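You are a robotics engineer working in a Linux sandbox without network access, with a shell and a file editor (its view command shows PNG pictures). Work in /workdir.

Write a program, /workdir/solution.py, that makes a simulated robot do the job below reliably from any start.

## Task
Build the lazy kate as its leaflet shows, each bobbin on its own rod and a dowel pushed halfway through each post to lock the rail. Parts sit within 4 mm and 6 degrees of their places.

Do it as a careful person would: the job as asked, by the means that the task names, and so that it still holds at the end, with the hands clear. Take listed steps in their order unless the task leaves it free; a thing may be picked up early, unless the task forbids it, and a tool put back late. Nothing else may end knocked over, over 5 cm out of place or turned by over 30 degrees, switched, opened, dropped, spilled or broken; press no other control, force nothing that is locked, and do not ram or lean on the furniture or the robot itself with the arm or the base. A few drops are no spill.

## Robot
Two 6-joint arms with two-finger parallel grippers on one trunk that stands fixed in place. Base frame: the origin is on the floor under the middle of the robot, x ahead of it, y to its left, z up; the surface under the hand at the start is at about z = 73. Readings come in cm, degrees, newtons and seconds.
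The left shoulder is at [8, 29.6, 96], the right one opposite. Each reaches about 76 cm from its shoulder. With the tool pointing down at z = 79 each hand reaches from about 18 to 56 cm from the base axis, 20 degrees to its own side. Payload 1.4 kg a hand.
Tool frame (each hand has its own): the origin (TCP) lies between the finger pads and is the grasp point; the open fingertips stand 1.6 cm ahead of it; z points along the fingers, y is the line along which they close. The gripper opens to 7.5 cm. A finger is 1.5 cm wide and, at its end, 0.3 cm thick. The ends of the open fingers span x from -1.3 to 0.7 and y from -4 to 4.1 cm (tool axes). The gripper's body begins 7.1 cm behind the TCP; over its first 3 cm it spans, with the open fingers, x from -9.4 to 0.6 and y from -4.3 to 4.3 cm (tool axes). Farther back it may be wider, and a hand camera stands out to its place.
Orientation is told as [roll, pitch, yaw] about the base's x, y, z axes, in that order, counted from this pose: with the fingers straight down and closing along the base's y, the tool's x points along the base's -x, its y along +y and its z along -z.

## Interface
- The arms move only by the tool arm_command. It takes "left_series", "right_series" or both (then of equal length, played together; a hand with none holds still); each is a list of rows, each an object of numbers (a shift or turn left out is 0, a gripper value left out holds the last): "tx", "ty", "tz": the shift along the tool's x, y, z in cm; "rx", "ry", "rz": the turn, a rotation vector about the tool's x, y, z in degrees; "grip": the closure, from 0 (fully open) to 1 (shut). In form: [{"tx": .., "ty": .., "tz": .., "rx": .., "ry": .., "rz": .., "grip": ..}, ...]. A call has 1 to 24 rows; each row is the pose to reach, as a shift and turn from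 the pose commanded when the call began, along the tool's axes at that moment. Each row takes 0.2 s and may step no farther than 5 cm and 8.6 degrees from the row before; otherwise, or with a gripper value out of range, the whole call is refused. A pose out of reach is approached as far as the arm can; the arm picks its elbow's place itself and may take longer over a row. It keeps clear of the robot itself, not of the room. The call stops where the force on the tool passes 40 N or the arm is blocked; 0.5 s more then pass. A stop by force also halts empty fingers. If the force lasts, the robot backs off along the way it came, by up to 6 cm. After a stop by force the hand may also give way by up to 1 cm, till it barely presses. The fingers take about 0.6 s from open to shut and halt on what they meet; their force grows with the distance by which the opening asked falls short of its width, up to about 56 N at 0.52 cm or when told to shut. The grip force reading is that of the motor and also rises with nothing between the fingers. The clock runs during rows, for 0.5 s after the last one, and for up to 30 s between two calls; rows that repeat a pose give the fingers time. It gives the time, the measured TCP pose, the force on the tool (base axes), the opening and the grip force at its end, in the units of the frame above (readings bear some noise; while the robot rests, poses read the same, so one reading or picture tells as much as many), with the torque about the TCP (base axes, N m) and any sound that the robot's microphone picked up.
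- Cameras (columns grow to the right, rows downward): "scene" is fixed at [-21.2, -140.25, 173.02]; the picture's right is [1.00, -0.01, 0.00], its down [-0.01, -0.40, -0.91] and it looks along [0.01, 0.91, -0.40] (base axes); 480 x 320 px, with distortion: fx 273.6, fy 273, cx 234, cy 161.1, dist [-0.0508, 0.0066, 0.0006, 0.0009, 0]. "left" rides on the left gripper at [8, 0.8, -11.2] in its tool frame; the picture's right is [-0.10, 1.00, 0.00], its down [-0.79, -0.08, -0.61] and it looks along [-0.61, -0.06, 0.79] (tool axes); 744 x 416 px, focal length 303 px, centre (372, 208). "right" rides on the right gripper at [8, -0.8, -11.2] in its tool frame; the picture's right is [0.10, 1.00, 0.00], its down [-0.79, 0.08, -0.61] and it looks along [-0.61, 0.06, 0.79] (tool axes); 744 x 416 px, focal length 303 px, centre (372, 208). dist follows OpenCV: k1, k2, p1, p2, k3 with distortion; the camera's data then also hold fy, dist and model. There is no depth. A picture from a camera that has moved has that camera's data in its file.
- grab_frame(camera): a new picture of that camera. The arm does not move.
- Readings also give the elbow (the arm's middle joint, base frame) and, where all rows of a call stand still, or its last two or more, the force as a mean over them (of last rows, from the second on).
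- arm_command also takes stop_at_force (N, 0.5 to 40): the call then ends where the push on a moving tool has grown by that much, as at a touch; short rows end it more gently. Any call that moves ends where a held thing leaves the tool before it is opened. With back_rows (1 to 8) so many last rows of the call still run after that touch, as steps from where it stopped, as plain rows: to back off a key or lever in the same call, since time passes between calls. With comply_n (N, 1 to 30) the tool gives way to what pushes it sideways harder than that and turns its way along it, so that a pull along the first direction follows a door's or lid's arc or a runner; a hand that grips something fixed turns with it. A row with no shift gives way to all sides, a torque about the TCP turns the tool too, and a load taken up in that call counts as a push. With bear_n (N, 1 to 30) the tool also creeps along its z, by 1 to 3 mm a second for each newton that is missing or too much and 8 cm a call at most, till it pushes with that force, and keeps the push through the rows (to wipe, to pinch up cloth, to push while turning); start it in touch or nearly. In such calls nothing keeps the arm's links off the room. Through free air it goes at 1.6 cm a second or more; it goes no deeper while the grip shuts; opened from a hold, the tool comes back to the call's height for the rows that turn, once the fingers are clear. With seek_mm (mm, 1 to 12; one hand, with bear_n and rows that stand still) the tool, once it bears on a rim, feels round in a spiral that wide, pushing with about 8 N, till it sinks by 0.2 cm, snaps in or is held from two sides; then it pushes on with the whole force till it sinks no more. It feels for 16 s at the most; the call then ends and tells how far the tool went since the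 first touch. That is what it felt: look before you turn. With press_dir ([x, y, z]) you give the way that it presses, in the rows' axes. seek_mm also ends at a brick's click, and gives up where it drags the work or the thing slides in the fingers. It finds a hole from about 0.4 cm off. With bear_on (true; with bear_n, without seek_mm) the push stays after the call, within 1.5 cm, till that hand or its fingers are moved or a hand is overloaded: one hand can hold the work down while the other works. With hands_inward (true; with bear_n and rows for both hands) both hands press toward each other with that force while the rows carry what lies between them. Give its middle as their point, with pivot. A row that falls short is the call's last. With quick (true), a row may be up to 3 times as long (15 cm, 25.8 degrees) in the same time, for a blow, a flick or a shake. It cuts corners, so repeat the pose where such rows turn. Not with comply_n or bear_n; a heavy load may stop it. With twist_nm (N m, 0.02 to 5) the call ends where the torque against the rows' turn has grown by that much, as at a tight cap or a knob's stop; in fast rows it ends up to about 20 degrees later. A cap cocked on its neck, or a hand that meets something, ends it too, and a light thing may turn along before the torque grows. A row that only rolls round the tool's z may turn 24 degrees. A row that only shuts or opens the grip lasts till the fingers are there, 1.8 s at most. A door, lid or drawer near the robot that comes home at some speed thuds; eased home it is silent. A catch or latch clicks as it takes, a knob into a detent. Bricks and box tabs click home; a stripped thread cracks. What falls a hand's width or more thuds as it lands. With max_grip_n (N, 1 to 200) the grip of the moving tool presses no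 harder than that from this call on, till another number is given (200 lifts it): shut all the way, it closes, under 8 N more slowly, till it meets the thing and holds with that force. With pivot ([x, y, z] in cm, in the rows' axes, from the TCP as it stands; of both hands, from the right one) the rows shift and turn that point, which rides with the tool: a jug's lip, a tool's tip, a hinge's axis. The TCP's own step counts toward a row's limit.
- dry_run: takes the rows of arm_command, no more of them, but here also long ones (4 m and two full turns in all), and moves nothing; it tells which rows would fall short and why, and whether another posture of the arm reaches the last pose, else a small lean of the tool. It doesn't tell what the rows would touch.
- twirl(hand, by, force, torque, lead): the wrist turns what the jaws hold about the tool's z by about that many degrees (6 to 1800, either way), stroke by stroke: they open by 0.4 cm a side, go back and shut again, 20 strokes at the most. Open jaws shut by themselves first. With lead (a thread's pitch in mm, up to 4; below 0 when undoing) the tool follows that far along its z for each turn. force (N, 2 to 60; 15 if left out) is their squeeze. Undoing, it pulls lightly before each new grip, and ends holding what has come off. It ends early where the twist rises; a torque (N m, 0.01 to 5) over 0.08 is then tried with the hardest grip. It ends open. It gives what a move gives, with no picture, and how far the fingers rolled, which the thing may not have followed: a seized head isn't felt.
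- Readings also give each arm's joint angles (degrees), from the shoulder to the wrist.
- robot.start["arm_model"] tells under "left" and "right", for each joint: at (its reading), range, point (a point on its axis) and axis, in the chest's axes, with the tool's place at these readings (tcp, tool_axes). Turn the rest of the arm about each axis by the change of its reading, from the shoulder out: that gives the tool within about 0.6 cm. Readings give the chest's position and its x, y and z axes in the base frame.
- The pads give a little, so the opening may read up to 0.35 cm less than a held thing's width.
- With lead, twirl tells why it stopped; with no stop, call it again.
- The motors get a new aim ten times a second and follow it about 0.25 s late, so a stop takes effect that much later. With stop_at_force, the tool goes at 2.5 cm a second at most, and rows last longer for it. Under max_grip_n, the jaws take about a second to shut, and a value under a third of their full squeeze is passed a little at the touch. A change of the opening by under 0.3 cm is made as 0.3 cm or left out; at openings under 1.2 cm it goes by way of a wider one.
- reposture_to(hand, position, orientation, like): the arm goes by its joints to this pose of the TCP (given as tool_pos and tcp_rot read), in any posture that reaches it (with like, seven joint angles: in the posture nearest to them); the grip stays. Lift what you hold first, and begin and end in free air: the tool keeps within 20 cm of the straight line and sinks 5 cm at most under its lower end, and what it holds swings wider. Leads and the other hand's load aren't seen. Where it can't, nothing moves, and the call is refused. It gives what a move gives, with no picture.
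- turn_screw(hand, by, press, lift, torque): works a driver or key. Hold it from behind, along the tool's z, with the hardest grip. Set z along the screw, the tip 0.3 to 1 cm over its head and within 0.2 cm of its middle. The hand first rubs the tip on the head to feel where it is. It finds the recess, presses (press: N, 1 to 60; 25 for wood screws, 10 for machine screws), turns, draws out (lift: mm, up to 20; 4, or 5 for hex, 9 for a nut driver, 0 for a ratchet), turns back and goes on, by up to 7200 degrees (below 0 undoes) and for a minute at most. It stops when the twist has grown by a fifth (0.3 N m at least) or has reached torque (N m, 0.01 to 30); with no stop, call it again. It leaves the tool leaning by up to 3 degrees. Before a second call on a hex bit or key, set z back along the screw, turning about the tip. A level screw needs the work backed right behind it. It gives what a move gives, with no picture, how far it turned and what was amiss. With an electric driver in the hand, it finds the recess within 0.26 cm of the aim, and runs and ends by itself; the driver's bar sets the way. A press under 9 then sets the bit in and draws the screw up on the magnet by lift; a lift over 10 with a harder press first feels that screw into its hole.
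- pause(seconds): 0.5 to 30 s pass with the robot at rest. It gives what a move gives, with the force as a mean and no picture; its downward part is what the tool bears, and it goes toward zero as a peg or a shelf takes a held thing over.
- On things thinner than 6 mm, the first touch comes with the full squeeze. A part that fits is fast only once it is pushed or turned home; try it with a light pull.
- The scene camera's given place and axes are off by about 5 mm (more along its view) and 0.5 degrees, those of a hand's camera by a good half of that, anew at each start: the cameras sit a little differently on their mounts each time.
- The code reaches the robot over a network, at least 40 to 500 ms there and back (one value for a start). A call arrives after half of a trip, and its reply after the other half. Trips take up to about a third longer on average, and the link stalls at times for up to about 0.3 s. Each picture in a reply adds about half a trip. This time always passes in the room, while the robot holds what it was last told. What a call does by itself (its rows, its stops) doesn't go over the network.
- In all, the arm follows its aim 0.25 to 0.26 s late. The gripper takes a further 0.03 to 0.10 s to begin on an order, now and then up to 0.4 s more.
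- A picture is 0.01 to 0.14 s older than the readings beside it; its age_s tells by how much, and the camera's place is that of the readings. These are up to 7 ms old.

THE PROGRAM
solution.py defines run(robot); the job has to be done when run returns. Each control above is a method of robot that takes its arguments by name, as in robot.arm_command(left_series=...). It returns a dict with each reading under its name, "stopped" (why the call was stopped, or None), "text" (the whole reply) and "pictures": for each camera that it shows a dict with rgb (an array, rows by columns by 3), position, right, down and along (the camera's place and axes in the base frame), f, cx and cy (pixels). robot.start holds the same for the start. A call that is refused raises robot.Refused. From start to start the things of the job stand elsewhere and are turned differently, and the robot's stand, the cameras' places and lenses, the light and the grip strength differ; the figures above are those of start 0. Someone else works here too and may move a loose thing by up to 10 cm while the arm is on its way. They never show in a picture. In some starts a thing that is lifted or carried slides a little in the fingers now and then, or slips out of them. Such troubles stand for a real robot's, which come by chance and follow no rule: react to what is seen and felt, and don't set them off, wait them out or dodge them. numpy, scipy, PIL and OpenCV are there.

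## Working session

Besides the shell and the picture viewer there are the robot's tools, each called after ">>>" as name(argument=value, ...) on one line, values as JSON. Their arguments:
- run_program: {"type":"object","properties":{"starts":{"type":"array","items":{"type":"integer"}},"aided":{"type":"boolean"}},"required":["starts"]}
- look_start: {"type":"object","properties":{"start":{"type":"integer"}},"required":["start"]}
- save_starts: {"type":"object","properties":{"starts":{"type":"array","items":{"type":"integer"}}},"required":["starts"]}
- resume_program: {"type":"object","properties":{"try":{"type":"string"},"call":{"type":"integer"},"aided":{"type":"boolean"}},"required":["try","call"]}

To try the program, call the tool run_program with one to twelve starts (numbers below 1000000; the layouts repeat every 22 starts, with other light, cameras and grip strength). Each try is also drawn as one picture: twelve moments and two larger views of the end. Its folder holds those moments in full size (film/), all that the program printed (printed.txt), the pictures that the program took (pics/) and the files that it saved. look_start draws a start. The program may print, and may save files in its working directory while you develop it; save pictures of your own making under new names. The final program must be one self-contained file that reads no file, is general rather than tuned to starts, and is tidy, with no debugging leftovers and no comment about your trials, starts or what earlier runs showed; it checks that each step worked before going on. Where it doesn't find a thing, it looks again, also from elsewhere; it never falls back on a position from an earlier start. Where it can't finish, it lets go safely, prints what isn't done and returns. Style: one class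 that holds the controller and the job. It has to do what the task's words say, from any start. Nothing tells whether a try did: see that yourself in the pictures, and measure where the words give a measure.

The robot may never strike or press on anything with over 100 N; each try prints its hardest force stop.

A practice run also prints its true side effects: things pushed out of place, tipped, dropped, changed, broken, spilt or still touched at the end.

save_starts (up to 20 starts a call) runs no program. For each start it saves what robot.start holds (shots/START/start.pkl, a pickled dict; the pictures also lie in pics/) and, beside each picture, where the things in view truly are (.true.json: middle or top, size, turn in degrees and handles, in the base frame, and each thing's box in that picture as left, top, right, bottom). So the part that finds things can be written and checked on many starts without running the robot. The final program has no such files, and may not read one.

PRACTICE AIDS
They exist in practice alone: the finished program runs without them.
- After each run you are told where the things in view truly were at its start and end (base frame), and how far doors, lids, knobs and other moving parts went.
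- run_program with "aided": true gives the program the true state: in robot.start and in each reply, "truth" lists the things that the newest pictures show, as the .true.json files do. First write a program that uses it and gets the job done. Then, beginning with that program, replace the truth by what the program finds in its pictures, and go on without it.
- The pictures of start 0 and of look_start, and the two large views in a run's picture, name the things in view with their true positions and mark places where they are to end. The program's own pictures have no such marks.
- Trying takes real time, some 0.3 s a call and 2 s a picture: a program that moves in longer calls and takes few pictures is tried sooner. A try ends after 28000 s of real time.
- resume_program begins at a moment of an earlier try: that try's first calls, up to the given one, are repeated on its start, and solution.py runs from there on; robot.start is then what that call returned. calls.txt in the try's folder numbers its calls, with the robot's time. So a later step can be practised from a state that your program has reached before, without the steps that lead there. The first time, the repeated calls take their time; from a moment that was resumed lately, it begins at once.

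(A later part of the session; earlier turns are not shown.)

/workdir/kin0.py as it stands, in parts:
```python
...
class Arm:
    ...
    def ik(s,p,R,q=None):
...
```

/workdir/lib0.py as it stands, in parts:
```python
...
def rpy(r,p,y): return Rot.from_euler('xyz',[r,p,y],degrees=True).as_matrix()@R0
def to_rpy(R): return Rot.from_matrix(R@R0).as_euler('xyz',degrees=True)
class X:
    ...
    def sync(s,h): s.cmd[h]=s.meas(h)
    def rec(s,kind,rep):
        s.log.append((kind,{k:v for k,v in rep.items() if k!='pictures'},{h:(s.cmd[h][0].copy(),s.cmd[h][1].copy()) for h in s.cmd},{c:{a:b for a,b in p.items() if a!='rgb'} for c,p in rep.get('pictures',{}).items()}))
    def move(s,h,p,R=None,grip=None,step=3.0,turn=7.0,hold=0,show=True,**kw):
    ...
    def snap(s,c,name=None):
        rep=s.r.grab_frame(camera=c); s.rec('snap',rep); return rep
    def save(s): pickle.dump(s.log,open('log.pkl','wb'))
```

>>> run_program(starts=[0])

```text
start 0: the program ran to its end; ended at 79 s after 63 calls; force stops 0; side effects: none; picture: runs/005_start0/film.png
truly, at the start (base frame, cm): steel bobbin rod middle [56.5, 45.0, 81.4], turned -90.0 degrees; leather brake washer middle [36.5, 46.0, 74.9], turned -90.0 degrees; red plying bobbin middle [66.3, -20.8, 78.9], turned -77.0 degrees; steel bobbin rod middle [56.5, 38.5, 81.4], turned -90.0 degrees; leather brake washer middle [36.5, 38.5, 74.9], turned -90.0 degrees; yellow plying bobbin middle [59.4, -11.7, 78.9], turned 57.0 degrees; steel bobbin rod middle [56.5, 32.0, 81.4], turned -90.0 degrees; leather brake washer middle [36.5, 31.0, 74.9], turned -90.0 degrees; blue plying bobbin middle [50.0, -17.8, 78.9], turned 162.0 degrees; end post middle [46.5, 43.0, 82.3], turned -90.0 degrees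; locking dowel middle [34.0, -16.0, 75.4], turned -90.0 degrees; end post middle [46.5, 34.0, 82.3], turned -90.0 degrees; locking dowel middle [34.0, -22.0, 75.4], turned -90.0 degrees; top rail middle [32.5, 8.0, 75.3], turned -90.0 degrees; wooden yarn guide middle [56.5, -29.0, 78.3], turned -90.0 degrees; black tension peg middle [44.3, -31.5, 76.2], turned 7.0 degrees
truly, at the end (base frame, cm): steel bobbin rod middle [56.5, 45.0, 81.4], turned -90.0 degrees; leather brake washer middle [36.5, 46.0, 74.9], turned -90.0 degrees; red plying bobbin middle [66.3, -20.8, 78.9], turned -77.0 degrees; steel bobbin rod middle [56.5, 38.5, 81.4], turned -90.0 degrees; leather brake washer middle [36.5, 38.5, 74.9], turned -90.0 degrees; yellow plying bobbin middle [59.4, -11.7, 78.9], turned 57.0 degrees; steel bobbin rod middle [56.5, 32.0, 81.4], turned -90.0 degrees; leather brake washer middle [36.5, 31.0, 74.9], turned -90.0 degrees; blue plying bobbin middle [50.0, -17.8, 78.9], turned 162.0 degrees; end post middle [46.5, 43.0, 82.3], turned -90.0 degrees; locking dowel middle [34.0, -16.0, 75.4], turned -90.0 degrees; end post middle [46.5, 34.0, 82.3], turned -90.0 degrees; locking dowel middle [34.0, -22.0, 75.4], turned -90.0 degrees; top rail middle [32.5, 8.0, 75.3], turned -90.0 degrees; wooden yarn guide middle [56.5, -29.0, 78.3], turned -90.0 degrees; black tension peg middle [44.3, -31.5, 76.2], turned 7.0 degrees
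6 0.01] dp [-0.07 -0.05 -0.14] tau [ 0.25  0.25  0.83  0.63 -0.08  0.01]
j3    0 q-qc [ 0.06  0.04  0.28 -0.61  0.19 -0.04] dp [ 0.1   0.04 -0.09] tau [-0.06  0.06 -0.58 -0.54  0.01  0.02]
j4    3 q-qc [ 0.08  0.12 -0.11 -0.01 -0.01 -0.01] dp [ 0.02  0.08 -0.02] tau [-0.24 -0.39 -1.21 -0.84  0.08 -0.03]
j4  3.3 q-qc [-0.04  0.04  0.07 -0.1  -0.32 -0.03] dp [-0.02  0.06 -0.06] tau [ 0.07  0.    0.21  0.17 -0.05  0.02]
j4  3.0 q-qc [ 0.16  0.02  0.09 -0.1   0.03  0.05] dp [-0.05  0.1  -0.05] tau [-0.26  0.14  0.66  0.52  0.09 -0.05]
j4  2.6 q-qc [ 0.22  0.09  0.07 -0.15  0.41  0.02] dp [-0.    0.06 -0.07] tau [-0.11 -0.15 -0.08 -0.01  0.03 -0.06]
j4  2.2 q-qc [ 0.21  0.06  0.16 -0.22  0.66  0.09] dp [ 0.02 -0.02 -0.1 ] tau [-0.1  -0.03 -0.4  -0.33  0.04 -0.02]
j4  1.8 q-qc [ 0.17  0.04  0.25 -0.1   0.54  0.07] dp [-0.06 -0.05 -0.15] tau [-0.05  0.04 -0.79 -0.67  0.05  0.  ]
j4  1.4 q-qc [ 0.05  0.08  0.22 -0.13  0.42  0.05] dp [-0.01 -0.1  -0.16] tau [ 0.06  0.62  1.4   0.88  0.03 -0.01]
j4  1.0 q-qc [ 0.21  0.03  0.14 -0.21  0.86  0.09] dp [ 0.05 -0.07 -0.07] tau [ 0.11  0.45  0.77  0.43 -0.02  0.02]
j4   -3 q-qc [ 0.17  0.07 -0.01  0.05  0.64  0.06] dp [ 0.01 -0.05 -0.06] tau [-0.42 -0.38 -1.09 -0.74  0.19 -0.04]
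j4    0 q-qc [ 0.03  0.11 -0.09  0.06 -0.39  0.03] dp [-0.05  0.13 -0.04] tau [-0.12  0.17 -0.08 -0.14  0.02  0.03]
j5    3 q-qc [ 0.08  0.11 -0.22  0.06 -0.11 -0.31] dp [0.03 0.1  0.05] tau [ 0.42  0.25  0.87  0.64 -0.18 -0.05]
j5  3.3 q-qc [ 0.24  0.08 -0.23  0.1   0.22  0.01] dp [0.   0.14 0.07] tau [ 0.2  -0.16  0.06  0.13 -0.12 -0.04]
j5  3.0 q-qc [ 0.06  0.12 -0.25  0.09  0.12  0.16] dp [0.06 0.06 0.06] tau [-0.1   0.28  0.63  0.42  0.07 -0.03]
j5  2.6 q-qc [-0.    0.02  0.01 -0.07  0.07  0.34] dp [ 0.02  0.02 -0.  ] tau [ 0.13 -0.28 -0.71 -0.48 -0.03  0.01]
j5  2.2 q-qc [ 0.21  0.13 -0.21  0.15  0.19  0.51] dp [-0.03  0.15  0.01] tau [ 0.11  0.03  0.56  0.47 -0.05  0.03]
j5  1.8 q-qc [ 0.23  0.09  0.08 -0.18  0.27  0.44] dp [-0.03  0.13 -0.08] tau [ 0.23 -0.08 -0.36 -0.24 -0.07  0.02]
j5  1.4 q-qc [ 0.23  0.16 -0.05 -0.02  0.26  0.84] dp [-0.05  0.16 -0.08] tau [-0.02  0.15 -0.1  -0.14 -0.03  0.04]
j5  1.0 q-qc [ 0.28  0.13 -0.05 -0.08  0.33  0.62] dp [-0.03  0.17 -0.05] tau [-0.06 -0.35 -0.62 -0.34  0.01  0.02]
j5   -3 q-qc [ 0.14  0.11 -0.09  0.03  0.24  0.49] dp [-0.01  0.08 -0.03] tau [-0.08  0.37 -0.2  -0.34  0.01 -0.02]
j5    0 q-qc [ 0.06  0.13 -0.08  0.16  0.2  -0.27] dp [-0.01 -0.04 -0.07] tau [-0.12  0.41  0.32  0.07  0.03 -0.  ]
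```

```bash
cd /workdir; head -66 runs/005_start0/printed.txt | tail -56
```

```text
right_tcp_rot: [0.4, -34.7, 24.7]
right_wrist_force: [4.3, 1.8, 0.8]
right_moment: [0.05, 0.09, -0.01]
right_finger_gap: 7.5
right_grip_force: 0.1
right_joint angles: [27.6, 15.2, 0.0, 98.5, 31.7, 91.2, 2.4]
right_elbow: [13.91, -25.9, 121.5]
chest position: [-0.02, -0.0, 95.99]
chest axes: [[1.0, -0.0001, 0.0], [0.0001, 1.0, 0.0], [0.0, 0.0, 1.0]]
repo q-qc [ 0.1   0.25 -0.13  0.18 -0.19  0.33] dp [-0.08  0.13 -0.13] tau [-0.18 -0.33 -1.46 -1.06 -0.    0.05]
pause q-qc [ 0.04  0.23 -0.1   0.27 -0.07  0.37] dp [-0.09  0.04 -0.15] tau [-0.38 -0.15 -0.87 -0.67  0.11 -0.  ]
pause q-qc [ 0.04  0.17 -0.06  0.28 -0.07  0.37] dp [-0.11  0.03 -0.14] tau [-0.61  0.47 -0.12 -0.33  0.22 -0.04]
j0    3 q-qc [-0.03  0.06  0.29 -0.06 -0.16  0.23] dp [-0.12 -0.02 -0.21] tau [ 0.28  0.18 -0.27 -0.29 -0.15  0.07]
j0  3.3 q-qc [-0.11  0.03  0.26  0.   -0.15  0.24] dp [-0.09 -0.08 -0.18] tau [ 0.05  0.26 -0.16 -0.24 -0.02  0.03]
j0  3.0 q-qc [ 0.02  0.03  0.24  0.03 -0.14  0.11] dp [-0.14 -0.   -0.17] tau [-0.15 -0.04 -0.93 -0.75  0.04  0.01]
j0  2.6 q-qc [ 0.24 -0.03  0.25 -0.03 -0.03  0.12] dp [-0.19  0.12 -0.13] tau [ 0.05  0.03 -0.22 -0.17 -0.03 -0.03]
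j0  2.2 q-qc [ 0.1   0.    0.22 -0.02 -0.11  0.  ] dp [-0.13  0.05 -0.13] tau [ 0.18 -0.19 -0.72 -0.5  -0.07  0.06]
j0  1.8 q-qc [ 0.1   0.04 -0.13  0.19 -0.11 -0.  ] dp [-0.06  0.08  0.02] tau [ 0.68  0.84  1.42  0.78 -0.26  0.02]
j0  1.4 q-qc [ 0.12  0.02 -0.18  0.26  0.01  0.02] dp [-0.06  0.07  0.05] tau [ 0.24  0.22  0.44  0.3  -0.08  0.  ]
j0  1.0 q-qc [ 0.05  0.07 -0.18  0.2   0.03  0.04] dp [-0.01  0.03  0.02] tau [-0.1   0.28  0.84  0.56  0.04 -0.  ]
j0   -3 q-qc [-0.1   0.07 -0.21  0.13 -0.06 -0.08] dp [ 0.07 -0.04  0.05] tau [ 0.29 -0.44 -0.43 -0.17 -0.11  0.04]
j0    0 q-qc [ 0.02  0.07 -0.11  0.13  0.01  0.02] dp [-0.01  0.01 -0.01] tau [-0.13 -0.35 -0.12  0.08  0.02 -0.05]
j1    3 q-qc [-0.05  0.25 -0.2   0.05 -0.04  0.03] dp [ 0.07  0.01 -0.07] tau [-0.27  0.45  1.34  0.93  0.1  -0.04]
j1  3.3 q-qc [-0.11 -0.01  0.07 -0.15 -0.07 -0.01] dp [ 0.05 -0.04 -0.  ] tau [ 0.09  0.61  1.48  0.96 -0.06  0.06]
j1  3.0 q-qc [ 0.01  0.16 -0.15 -0.11 -0.05 -0.01] dp [ 0.09  0.07 -0.01] tau [ 0.34  0.26  1.12  0.82 -0.12 -0.01]
j1  2.6 q-qc [ 0.07  0.25 -0.07  0.02 -0.07 -0.04] dp [-0.02  0.07 -0.14] tau [-0.23 -0.36 -1.45 -1.03  0.05 -0.01]
j1  2.2 q-qc [ 0.13  0.58 -0.51  0.33 -0.03  0.01] dp [ 0.03  0.14 -0.18] tau [ 0.07  0.49  0.39  0.07 -0.05  0.01]
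j1  1.8 q-qc [ 0.14  0.35 -0.36  0.21 -0.    0.  ] dp [ 0.02  0.13 -0.08] tau [-0.12  0.04 -0.9  -0.76  0.02 -0.01]
j1  1.4 q-qc [ 0.1   0.36 -0.19  0.23 -0.02 -0.04] dp [-0.05  0.07 -0.19] tau [-0.15 -0.14 -1.02 -0.8   0.03 -0.  ]
j1  1.0 q-qc [-0.04  0.07  0.04  0.18 -0.17 -0.01] dp [-0.09 -0.03 -0.11] tau [ 0.15 -0.39 -1.27 -0.89 -0.08  0.05]
j1   -3 q-qc [-0.03  0.34 -0.04  0.09 -0.13 -0.09] dp [-0.02  0.   -0.24] tau [-0.3   0.64  0.1  -0.19  0.11 -0.03]
j1    0 q-qc [-0.05 -0.19  0.03 -0.04 -0.06  0.04] dp [ 0.01 -0.01  0.13] tau [-0.06 -0.06  0.27  0.27  0.07  0.01]
j2    3 q-qc [-0.01  0.01 -0.26  0.05  0.04 -0.02] dp [0.1  0.03 0.14] tau [-0.06 -0.61 -0.48 -0.12 -0.02  0.  ]
j2  3.3 q-qc [-0.14  0.07  0.23 -0.3  -0.09 -0.04] dp [ 0.04 -0.07 -0.14] tau [ 0.19  0.74  1.56  0.93 -0.08  0.05]
j2  3.0 q-qc [-0.11  0.13 -0.09 -0.13 -0.07 -0.03] dp [ 0.11 -0.02 -0.01] tau [ 0.18 -0.5  -0.74 -0.37 -0.07  0.04]
j2  2.6 q-qc [ 0.08  0.18  0.04 -0.02  0.03 -0.03] dp [-0.04  0.03 -0.15] tau [-0.38  0.07 -0.51 -0.46  0.11 -0.02]
j2  2.2 q-qc [-0.03  0.15 -0.31  0.05 -0.05 -0.06] dp [0.12 0.04 0.06] tau [-0.17  0.31  0.03 -0.13  0.06 -0.04]
j2  1.8 q-qc [ 0.12  0.14 -0.01  0.08  0.08 -0.02] dp [-0.06  0.04 -0.1 ] tau [-0.15 -0.04 -0.48 -0.37  0.04  0.01]
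j2  1.4 q-qc [-0.13  0.15 -0.11  0.05 -0.12 -0.07] dp [ 0.05 -0.05 -0.05] tau [ 0.19 -0.45 -0.44 -0.15 -0.06  0.01]
j2  1.0 q-qc [0.07 0.13 0.01 0.06 0.14 0.  ] dp [-0.03 -0.   -0.11] tau [-0.46  0.66  0.98  0.53  0.17 -0.05]
j2   -3 q-qc [-0.15  0.04  0.07  0.09 -0.07 -0.04] dp [-0.01 -0.12 -0.09] tau [ 0.16  0.14  0.21  0.12 -0.07  0.04]
j2    0 q-qc [ 0.02  0.17 -0.24  0.08  0.21  0.02] dp [0.09 0.   0.01] tau [-0.06 -0.66 -0.61 -0.2   0.02 -0.  ]
j3    3 q-qc [-0.09  0.04  0.4  -0.83  0.16 -0.01] dp [ 0.17 -0.04 -0.13] tau [-0.26 -0.42 -1.09 -0.74  0.13 -0.02]
j3  3.3 q-qc [-0.01 -0.07  0.41 -0.54  0.13 -0.02] dp [ 0.04 -0.03 -0.11] tau [-0.1   0.31 -0.32 -0.47  0.06 -0.06]
j3  3.0 q-qc [-0.06 -0.03  0.15 -0.32  0.11 -0.07] dp [ 0.08 -0.05 -0.02] tau [-0.22  0.68  1.33  0.8   0.11 -0.04]
j3  2.6 q-qc [ 0.14 -0.01 -0.06  0.07  0.17  0.01] dp [-0.03  0.05  0.03] tau [-0.09  0.79  1.65  1.01  0.   -0.03]
j3  2.2 q-qc [ 0.1   0.05  0.09 -0.04  0.16 -0.03] dp [-0.04  0.01 -0.09] tau [-0.08  0.59  1.29  0.8   0.01 -0.06]
j3  1.8 q-qc [ 0.11  0.13 -0.42  0.49  0.18 -0.03] dp [-0.02  0.02  0.08] tau [-0.17 -0.31 -0.08  0.09  0.08 -0.05]
j3  1.4 q-qc [ 0.02  0.12 -0.04  0.22  0.09 -0.03] dp [-0.06 -0.05 -0.1 ] tau [ 0.02 -0.06 -0.14 -0.08  0.01 -0.01]
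j3  1.0 q-qc [-0.1   0.05  0.19  0.07  0.1  -0.05] dp [-0.05 -0.15 -0.16] tau [-0.11 -0.12 -0.81 -0.61  0.06 -0.04]
j3   -3 q-qc [0.   0.09 0.08 0.13 0.06 0.01] dp [-0.07 -0.05 -0.14] tau [ 0.25  0.25  0.83  0.63 -0.08  0.01]
j3    0 q-qc [ 0.06  0.04  0.28 -0.61  0.19 -0.04] dp [ 0.1   0.04 -0.09] tau [-0.06  0.06 -0.58 -0.54  0.01  0.02]
j4    3 q-qc [ 0.08  0.12 -0.11 -0.01 -0.01 -0.01] dp [ 0.02  0.08 -0.02] tau [-0.24 -0.39 -1.21 -0.84  0.08 -0.03]
j4  3.3 q-qc [-0.04  0.04  0.07 -0.1  -0.32 -0.03] dp [-0.02  0.06 -0.06] tau [ 0.07  0.    0.21  0.17 -0.05  0.02]
j4  3.0 q-qc [ 0.16  0.02  0.09 -0.1   0.03  0.05] dp [-0.05  0.1  -0.05] tau [-0.26  0.14  0.66  0.52  0.09 -0.05]
j4  2.6 q-qc [ 0.22  0.09  0.07 -0.15  0.41  0.02] dp [-0.    0.06 -0.07] tau [-0.11 -0.15 -0.08 -0.01  0.03 -0.06]
```

```bash
cd /workdir; cat lib0.py > base0.py; sed -n '/^J=/,/^if __name__/p' kin0.py | head -n -1 >> base0.py; cat >> base0.py <<'E'
np.set_printoptions(precision=2,suppress=True,linewidth=150)
class Y(X):
    def __init__(s,robot):
        super().__init__(robot); s.arm={h:Arm(robot.start['arm_model'][h]) for h in('left','right')}
    def q(s,h): return np.array(s.last[h+'_joint angles'])[J]
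    def repo(s,h,p,R):
        s.last=s.r.reposture_to(hand=h,position=list(map(float,p)),orientation=list(map(float,to_rpy(R)))); s.cmd[h]=(np.array(p,float),R); s.rec('move',s.last)
    def go(s,h,p,R,**kw):
        q,e=s.arm[h].ik(np.array(p,float),R,s.q(h))
        if e>0.05: print('unreachable',h,p,to_rpy(R),e); return False
        s.move(h,p,R,show=False,hold=1,**kw)
        if 'out of reach' in s.last['text'] or s.last['stopped']:
            print('TROUBLE',h,p,s.last['stopped'],[l for l in s.last['text'].split('\n') if 'reach' in l]); s.sync(h)
        return True
    def view(s,h,T,ahead,pitch,yaw,roll=0,tag=''):
        R=rpy(roll,pitch,yaw); loc=np.array([8-(11.2+ahead)*0.33,0,ahead])
        p=np.array(T)-R@loc
        if s.go(h,p,R):
            s.snap(h); print(len(s.log),tag,h,p)
E
cat base0.py > solution.py; cat >> solution.py <<'E'
def run(robot):
    x=Y(robot)
    x.repo('left',[28,38,98],rpy(0,0,0)); x.repo('right',[28,-5,95],rpy(0,0,0))
    h='right'
    x.view(h,[46.5,8,76],17,-10,30,tag='base')
    x.view(h,[46.5,8,76],17,-10,0,tag='base')
    x.view(h,[46.5,-3,76],6,-10,20,tag='base')
    x.view(h,[46.5,4,76],6,-20,40,tag='base')
    x.view(h,[46.5,14,76],8,-40,45,tag='base')
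    x.view(h,[46.5,-3,76],10,0,0,tag='base')
    x.view(h,[33,-1,76],7,10,20,tag='rail')
    x.view(h,[33,8,76],16,10,20,tag='rail')
    x.view(h,[34,-19,75],12,10,0,tag='dowel')
    x.view(h,[34,-19,75],4,10,0,tag='dowel')
    x.view(h,[34,-19,75],4,-20,80,tag='dowel')
    x.view(h,[34,-29,75],4,10,0,tag='holder')
    x.view(h,[44.3,-31.5,76],6,-35,0,tag='peg')
    x.view(h,[44.3,-31.5,76],16,-15,0,tag='peg')
    x.view(h,[56.5,-29,79],7,-40,0,tag='guide')
    x.view(h,[56.5,-29,79],14,-30,0,tag='guide')
    x.view(h,[50,-17.8,80],10,-30,10,tag='bobbin')
    x.view(h,[50,-17.8,84],5,0,10,tag='bobbin')
    x.go(h,[30,-20,98],rpy(0,0,0))
    h='left'
    x.view(h,[36.5,38,75],12,10,0,tag='washer')
    x.view(h,[36.5,31,75],4,0,0,tag='washer')
    x.view(h,[36.5,31,75],5,-35,0,tag='washer')
    x.view(h,[46.5,36,78],12,-45,0,tag='post')
    x.view(h,[46.5,34,88],8,-50,0,tag='post')
    x.view(h,[46.5,38,90],7,-10,0,tag='post')
    x.view(h,[46.5,20,90],10,-20,-10,tag='post')
    x.view(h,[56.5,32,79],17,-30,35,tag='rod')
    x.view(h,[46.5,16,76],14,-10,-20,tag='base')
    x.view(h,[46.5,18,76],6,-10,-20,tag='base')
    x.view(h,[46.5,8,76],7,-30,-35,tag='base')
    x.view(h,[46.5,8,76],18,-10,-20,tag='base')
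    x.save()
E
```

```text
(no output)
```

>>> run_program(starts=[0])

```text
start 0: the program ran to its end; ended at 61 s after 53 calls; force stops 1, the hardest at 65 N; side effects: none; picture: runs/006_start0/film.png
truly, at the start (base frame, cm): steel bobbin rod middle [56.5, 45.0, 81.4], turned -90.0 degrees; leather brake washer middle [36.5, 46.0, 74.9], turned -90.0 degrees; red plying bobbin middle [66.3, -20.8, 78.9], turned -77.0 degrees; steel bobbin rod middle [56.5, 38.5, 81.4], turned -90.0 degrees; leather brake washer middle [36.5, 38.5, 74.9], turned -90.0 degrees; yellow plying bobbin middle [59.4, -11.7, 78.9], turned 57.0 degrees; steel bobbin rod middle [56.5, 32.0, 81.4], turned -90.0 degrees; leather brake washer middle [36.5, 31.0, 74.9], turned -90.0 degrees; blue plying bobbin middle [50.0, -17.8, 78.9], turned 162.0 degrees; end post middle [46.5, 43.0, 82.3], turned -90.0 degrees; locking dowel middle [34.0, -16.0, 75.4], turned -90.0 degrees; end post middle [46.5, 34.0, 82.3], turned -90.0 degrees; locking dowel middle [34.0, -22.0, 75.4], turned -90.0 degrees; top rail middle [32.5, 8.0, 75.3], turned -90.0 degrees; wooden yarn guide middle [56.5, -29.0, 78.3], turned -90.0 degrees; black tension peg middle [44.3, -31.5, 76.2], turned 7.0 degrees
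truly, at the end (base frame, cm): steel bobbin rod middle [56.5, 45.0, 81.4], turned -90.0 degrees; red plying bobbin middle [66.3, -20.8, 78.9], turned -77.0 degrees; steel bobbin rod middle [56.5, 38.5, 81.4], turned -90.0 degrees; yellow plying bobbin middle [59.4, -11.7, 78.9], turned 57.0 degrees; steel bobbin rod middle [56.5, 32.0, 81.4], turned -90.0 degrees; blue plying bobbin middle [50.2, -17.6, 78.9], turned 168.0 degrees; end post middle [46.5, 43.0, 82.3], turned -90.0 degrees; locking dowel middle [34.0, -16.0, 75.4], turned -90.0 degrees; end post middle [46.5, 34.0, 82.3], turned -90.0 degrees; locking dowel middle [34.0, -22.0, 75.4], turned -90.0 degrees; top rail middle [32.5, 8.0, 75.3], turned -90.0 degrees; wooden yarn guide middle [56.5, -29.0, 78.3], turned -90.0 degrees; black tension peg middle [44.3, -31.5, 76.2], turned 7.0 degrees; lazy kate base middle [46.5, 8.0, 75.1], turned -90.0 degrees; blue work board middle [55.5, 8.0, 74.9], turned -90.0 degrees; lazy kate leaflet middle [74.6, 8.0, 87.2], turned -90.0 degrees
unreachable right [42.83  5.88 92.51] [  0. -10.  30.] 1.7175418125039954
unreachable right [42.26  8.   92.51] [  0. -10.   0.] 2.4322247574371914
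4 base right [47.67 -2.57 82.31]
6 base right [46.6   4.08 82.43]
8 base right [43.77 11.27 83.2 ]
unreachable right [47.5 -3.  86. ] [0. 0. 0.] 4.209696762081912
10 rail right [35.99  0.09 82.55]
unreachable right [34.71  8.62 91.93] [ 0. 10. 20.] 6.547123565322171
12 dowel right [ 36.42 -19.    86.76]
14 dowel right [ 37.63 -19.    78.42]
16 dowel right [ 34.25 -17.59  79.78]
18 holder right [ 37.63 -29.    78.42]
20 peg right [ 42.76 -31.5   82.25]
22 peg right [ 39.22 -31.5   91.2 ]
24 guide right [ 53.53 -29.    85.64]
26 guide right [ 49.23 -29.    90.97]
28 bobbin right [ 45.93 -18.52  89.16]
unreachable right [ 52.61 -17.34  89.  ] [ 0.  0. 10.] 4.465109286837298
31 washer left [38.92 38.   86.76]
TROUBLE left [39.48 31.   79.  ] stopped in row 3 (left hand): the force on the tool passed its limit at 65 N (the readings are from after the stop); the commanded pose is now the measured one []
33 washer left [39.48 31.   79.  ]
35 washer left [35.81 31.   80.62]
37 post left [38.26 36.   86.73]
39 post left [41.44 34.   94.42]
41 post left [47.25 38.   97.24]
43 post left [44.06 20.43 99.74]
45 rod left [48.61 26.48 93.07]
47 base left [43.92 16.94 89.73]
49 base left [47.67 17.57 82.31]
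51 base left [45.05  9.02 83.06]
53 base left [42.05  9.62 93.44]
```

```bash
cd /workdir; ls runs/006_start0/pics/*.png | tr '\n' ' '; python3 - <<'E'
import cv2,glob,numpy as np
fs=sorted(f for f in glob.glob('runs/006_start0/pics/*.png') if '000_' not in f)
def sheet(fs,out):
    ims=[]
    for f in fs:
        i=cv2.imread(f)[:290,122:622].copy(); cv2.putText(i,f.split('/')[-1][:-4],(4,280),0,0.5,(0,255,0),1); ims.append(i)
    while len(ims)%3: ims.append(ims[0]*0)
    cv2.imwrite(out,np.vstack([np.hstack(ims[k:k+3]) for k in range(0,len(ims),3)]))
sheet([f for f in fs if 'right' in f],'v/a.png'); sheet([f for f in fs if 'left' in f],'v/b.png')
E
```

```text
runs/006_start0/pics/000_left.png runs/006_start0/pics/000_right.png runs/006_start0/pics/000_scene.png runs/006_start0/pics/004_right.png runs/006_start0/pics/007_right.png runs/006_start0/pics/009_right.png runs/006_start0/pics/011_right.png runs/006_start0/pics/014_right.png runs/006_start0/pics/016_right.png runs/006_start0/pics/019_right.png runs/006_start0/pics/021_right.png runs/006_start0/pics/024_right.png runs/006_start0/pics/026_right.png runs/006_start0/pics/028_right.png runs/006_start0/pics/031_right.png runs/006_start0/pics/033_right.png runs/006_start0/pics/037_left.png runs/006_start0/pics/039_left.png runs/006_start0/pics/041_left.png runs/006_start0/pics/044_left.png runs/006_start0/pics/046_left.png runs/006_start0/pics/048_left.png runs/006_start0/pics/051_left.png runs/006_start0/pics/053_left.png runs/006_start0/pics/056_left.png runs/006_start0/pics/058_left.png runs/006_start0/pics/060_left.png runs/006_start0/pics/063_left.png 
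```

View /workdir/v/a.png

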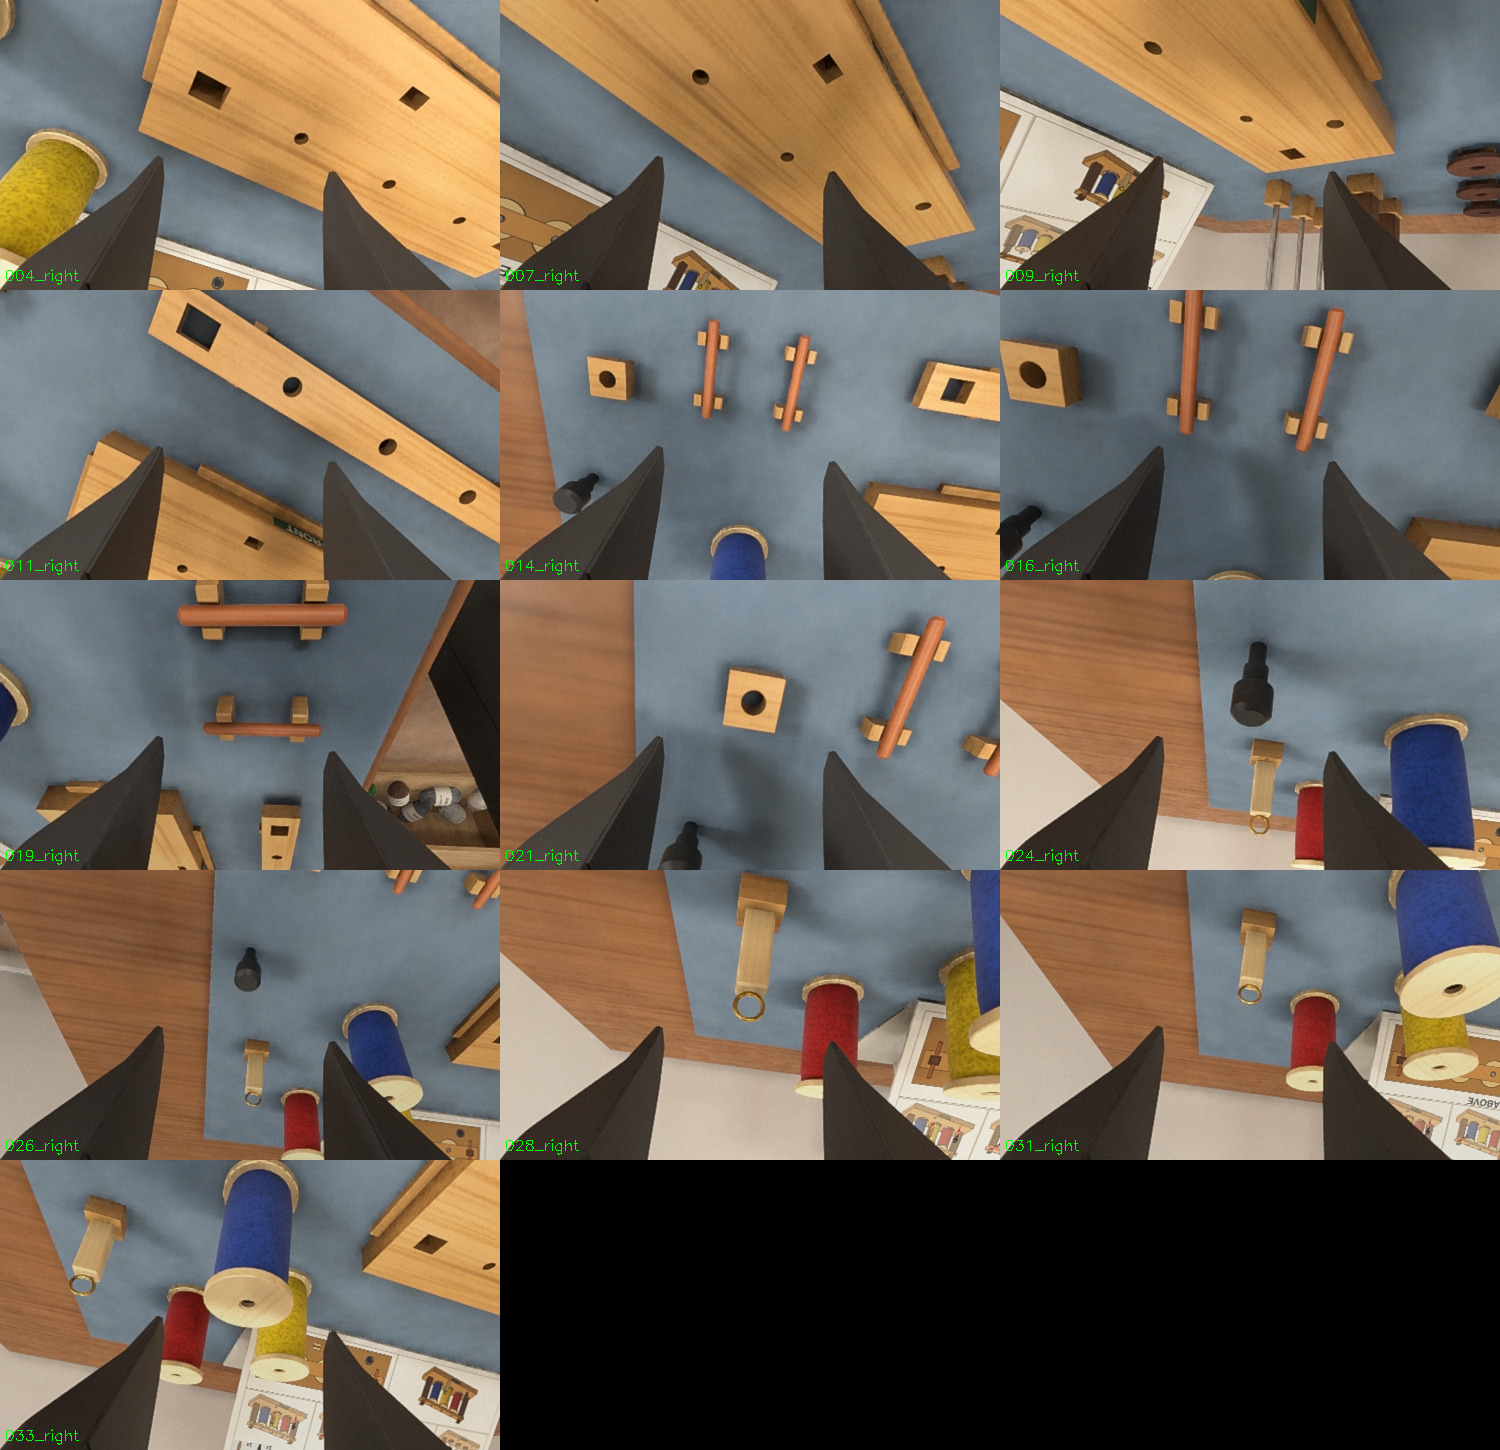

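View /workdir/v/b.png

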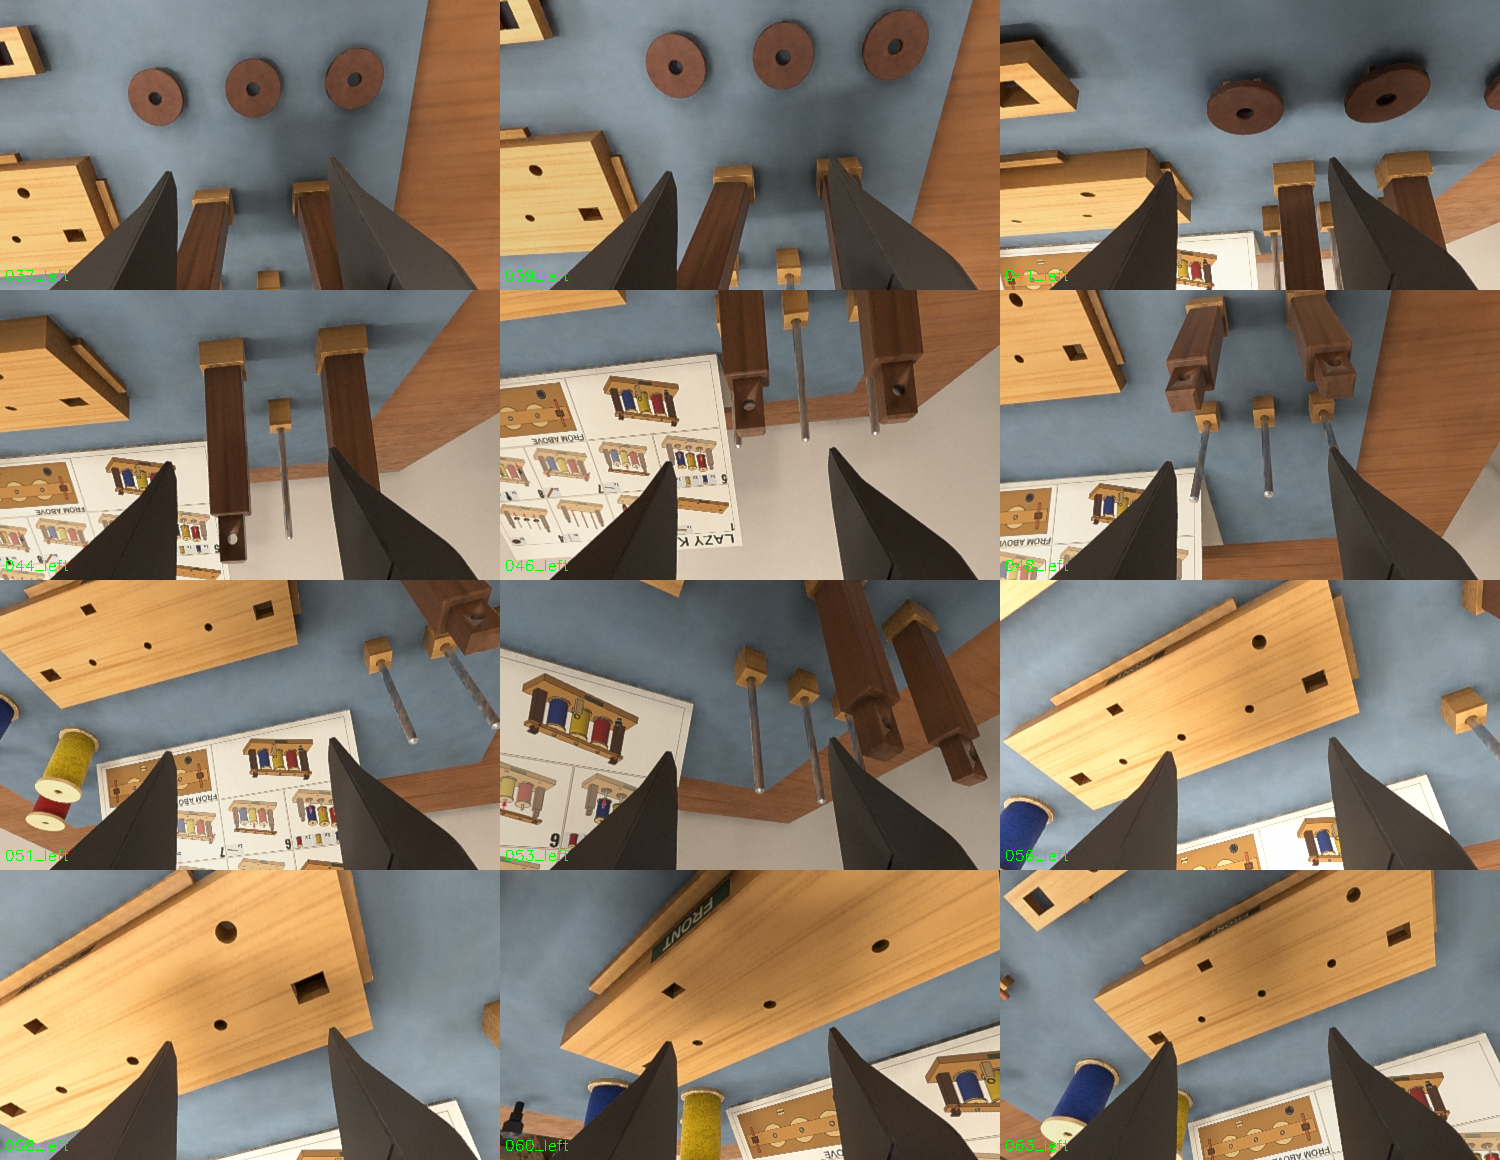

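```bash
cd /workdir; cat > rough.py <<'E'
import cv2,json,numpy as np
from scipy.spatial.transform import Rotation as Rot
from scipy.optimize import least_squares
np.set_printoptions(precision=2,suppress=True,linewidth=150)
def load(f):
    j=json.load(open(f[:-4]+'.json')); return cv2.imread(f),np.array(j['position']),np.array([j['right'],j['down'],j['along']]).T,j['f']
def proj(P,p,R,f): c=(np.array(P,float)-p)@R; return c[...,:2]/c[...,2:]*f+[371.5,207.5]
def back(uv,p,R,f,z): d=R@np.r_[(np.array(uv)-[371.5,207.5])/f,1]; return p+d*(z-p[2])/d[2]
def pnp(f,P,uv):
    im,p,R,fo=load(f)
    def res(x): return np.r_[(proj(P,p+x[:3],Rot.from_rotvec(x[3:],degrees=True).as_matrix()@R,fo)-uv).ravel(),x*0.05]
    x=least_squares(res,np.zeros(6)).x; print(f,x,np.abs(res(x)[:-6]).max())
    return im,p+x[:3],Rot.from_rotvec(x[3:],degrees=True).as_matrix()@R,fo
if __name__=='__main__':
    d='runs/006_start0/pics/'
    im,p,R,f=pnp(d+'056_left.png',[[40.9,-7.5,76.3],[52.1,-7.5,76.3],[52.1,23.5,76.3]],[[126,162],[212,230],[482,132]])
    for n,uv in dict(m1=(202,198),m2=(437,101),r1=(245,181),r2=(303,157),r3=(371,128.5),peg=(381,61.5),guide=(237,129),m2a=(423,95),m2b=(447,88),m2c=(450,105),m2d=(428,113)).items(): print(n,back(uv,p,R,f,76.3)-[46.5,8,0])
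    im,p,R,f=pnp('shots/0/pics/000_left.png',[[40.9,-7.5,76.3],[52.1,23.5,76.3],[40.9,23.5,76.3],[31,23,75.9],[34,-7,75.9]],[[114,168],[384,215],[380,146],[368,58],[107,113]])
    im=cv2.imread('shots/0/pics/000_left.png'); cv2.imwrite('v/a.png',cv2.resize(im[40:240,0:620],None,fx=2.4,fy=2.4,interpolation=cv2.INTER_CUBIC))
    crops=[('046_left',300,0,260,160),('048_left',270,10,260,160),('044_left',280,30,260,280),('024_right',300,40,260,230),('019_right',270,0,260,180),('028_right',300,0,260,180)]
    ims=[cv2.resize(cv2.imread(d+n+'.png')[y:y+h,x:x+w],None,fx=2.8,fy=2.8,interpolation=cv2.INTER_CUBIC) for n,x,y,w,h in crops]
    c1=np.vstack([ims[0],ims[2],ims[4]]); c2=np.vstack([ims[1],ims[3],ims[5]]); H=max(len(c1),len(c2))
    M=np.hstack([np.pad(c,((0,H-len(c)),(0,0),(0,0))) for c in(c1,c2)]); cv2.imwrite('v/b.png',(255*(M/255.)**0.7).astype(np.uint8))
E
python3 rough.py
```

```text
runs/006_start0/pics/056_left.png [ -9.24 -15.52  -3.64  15.98 -17.16  17.24] 0.2544932752054194
m1 [  0.54 -13.62  76.3 ]
m2 [-1.28  9.2  76.3 ]
r1 [ 0.31 -9.57 76.3 ]
r2 [-0.15 -3.98 76.3 ]
r3 [-0.73  2.67 76.3 ]
peg [-6.94  4.09 76.3 ]
guide [-5.28 -7.58 76.3 ]
m2a [-2.52  7.73 76.3 ]
m2b [-2.39 10.06 76.3 ]
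m2c [-0.23 10.67 76.3 ]
m2d [-0.19  8.38 76.3 ]
shots/0/pics/000_left.png [ 11.88 -10.33   5.89  13.52  17.76   3.  ] 5.2996295197561665
```

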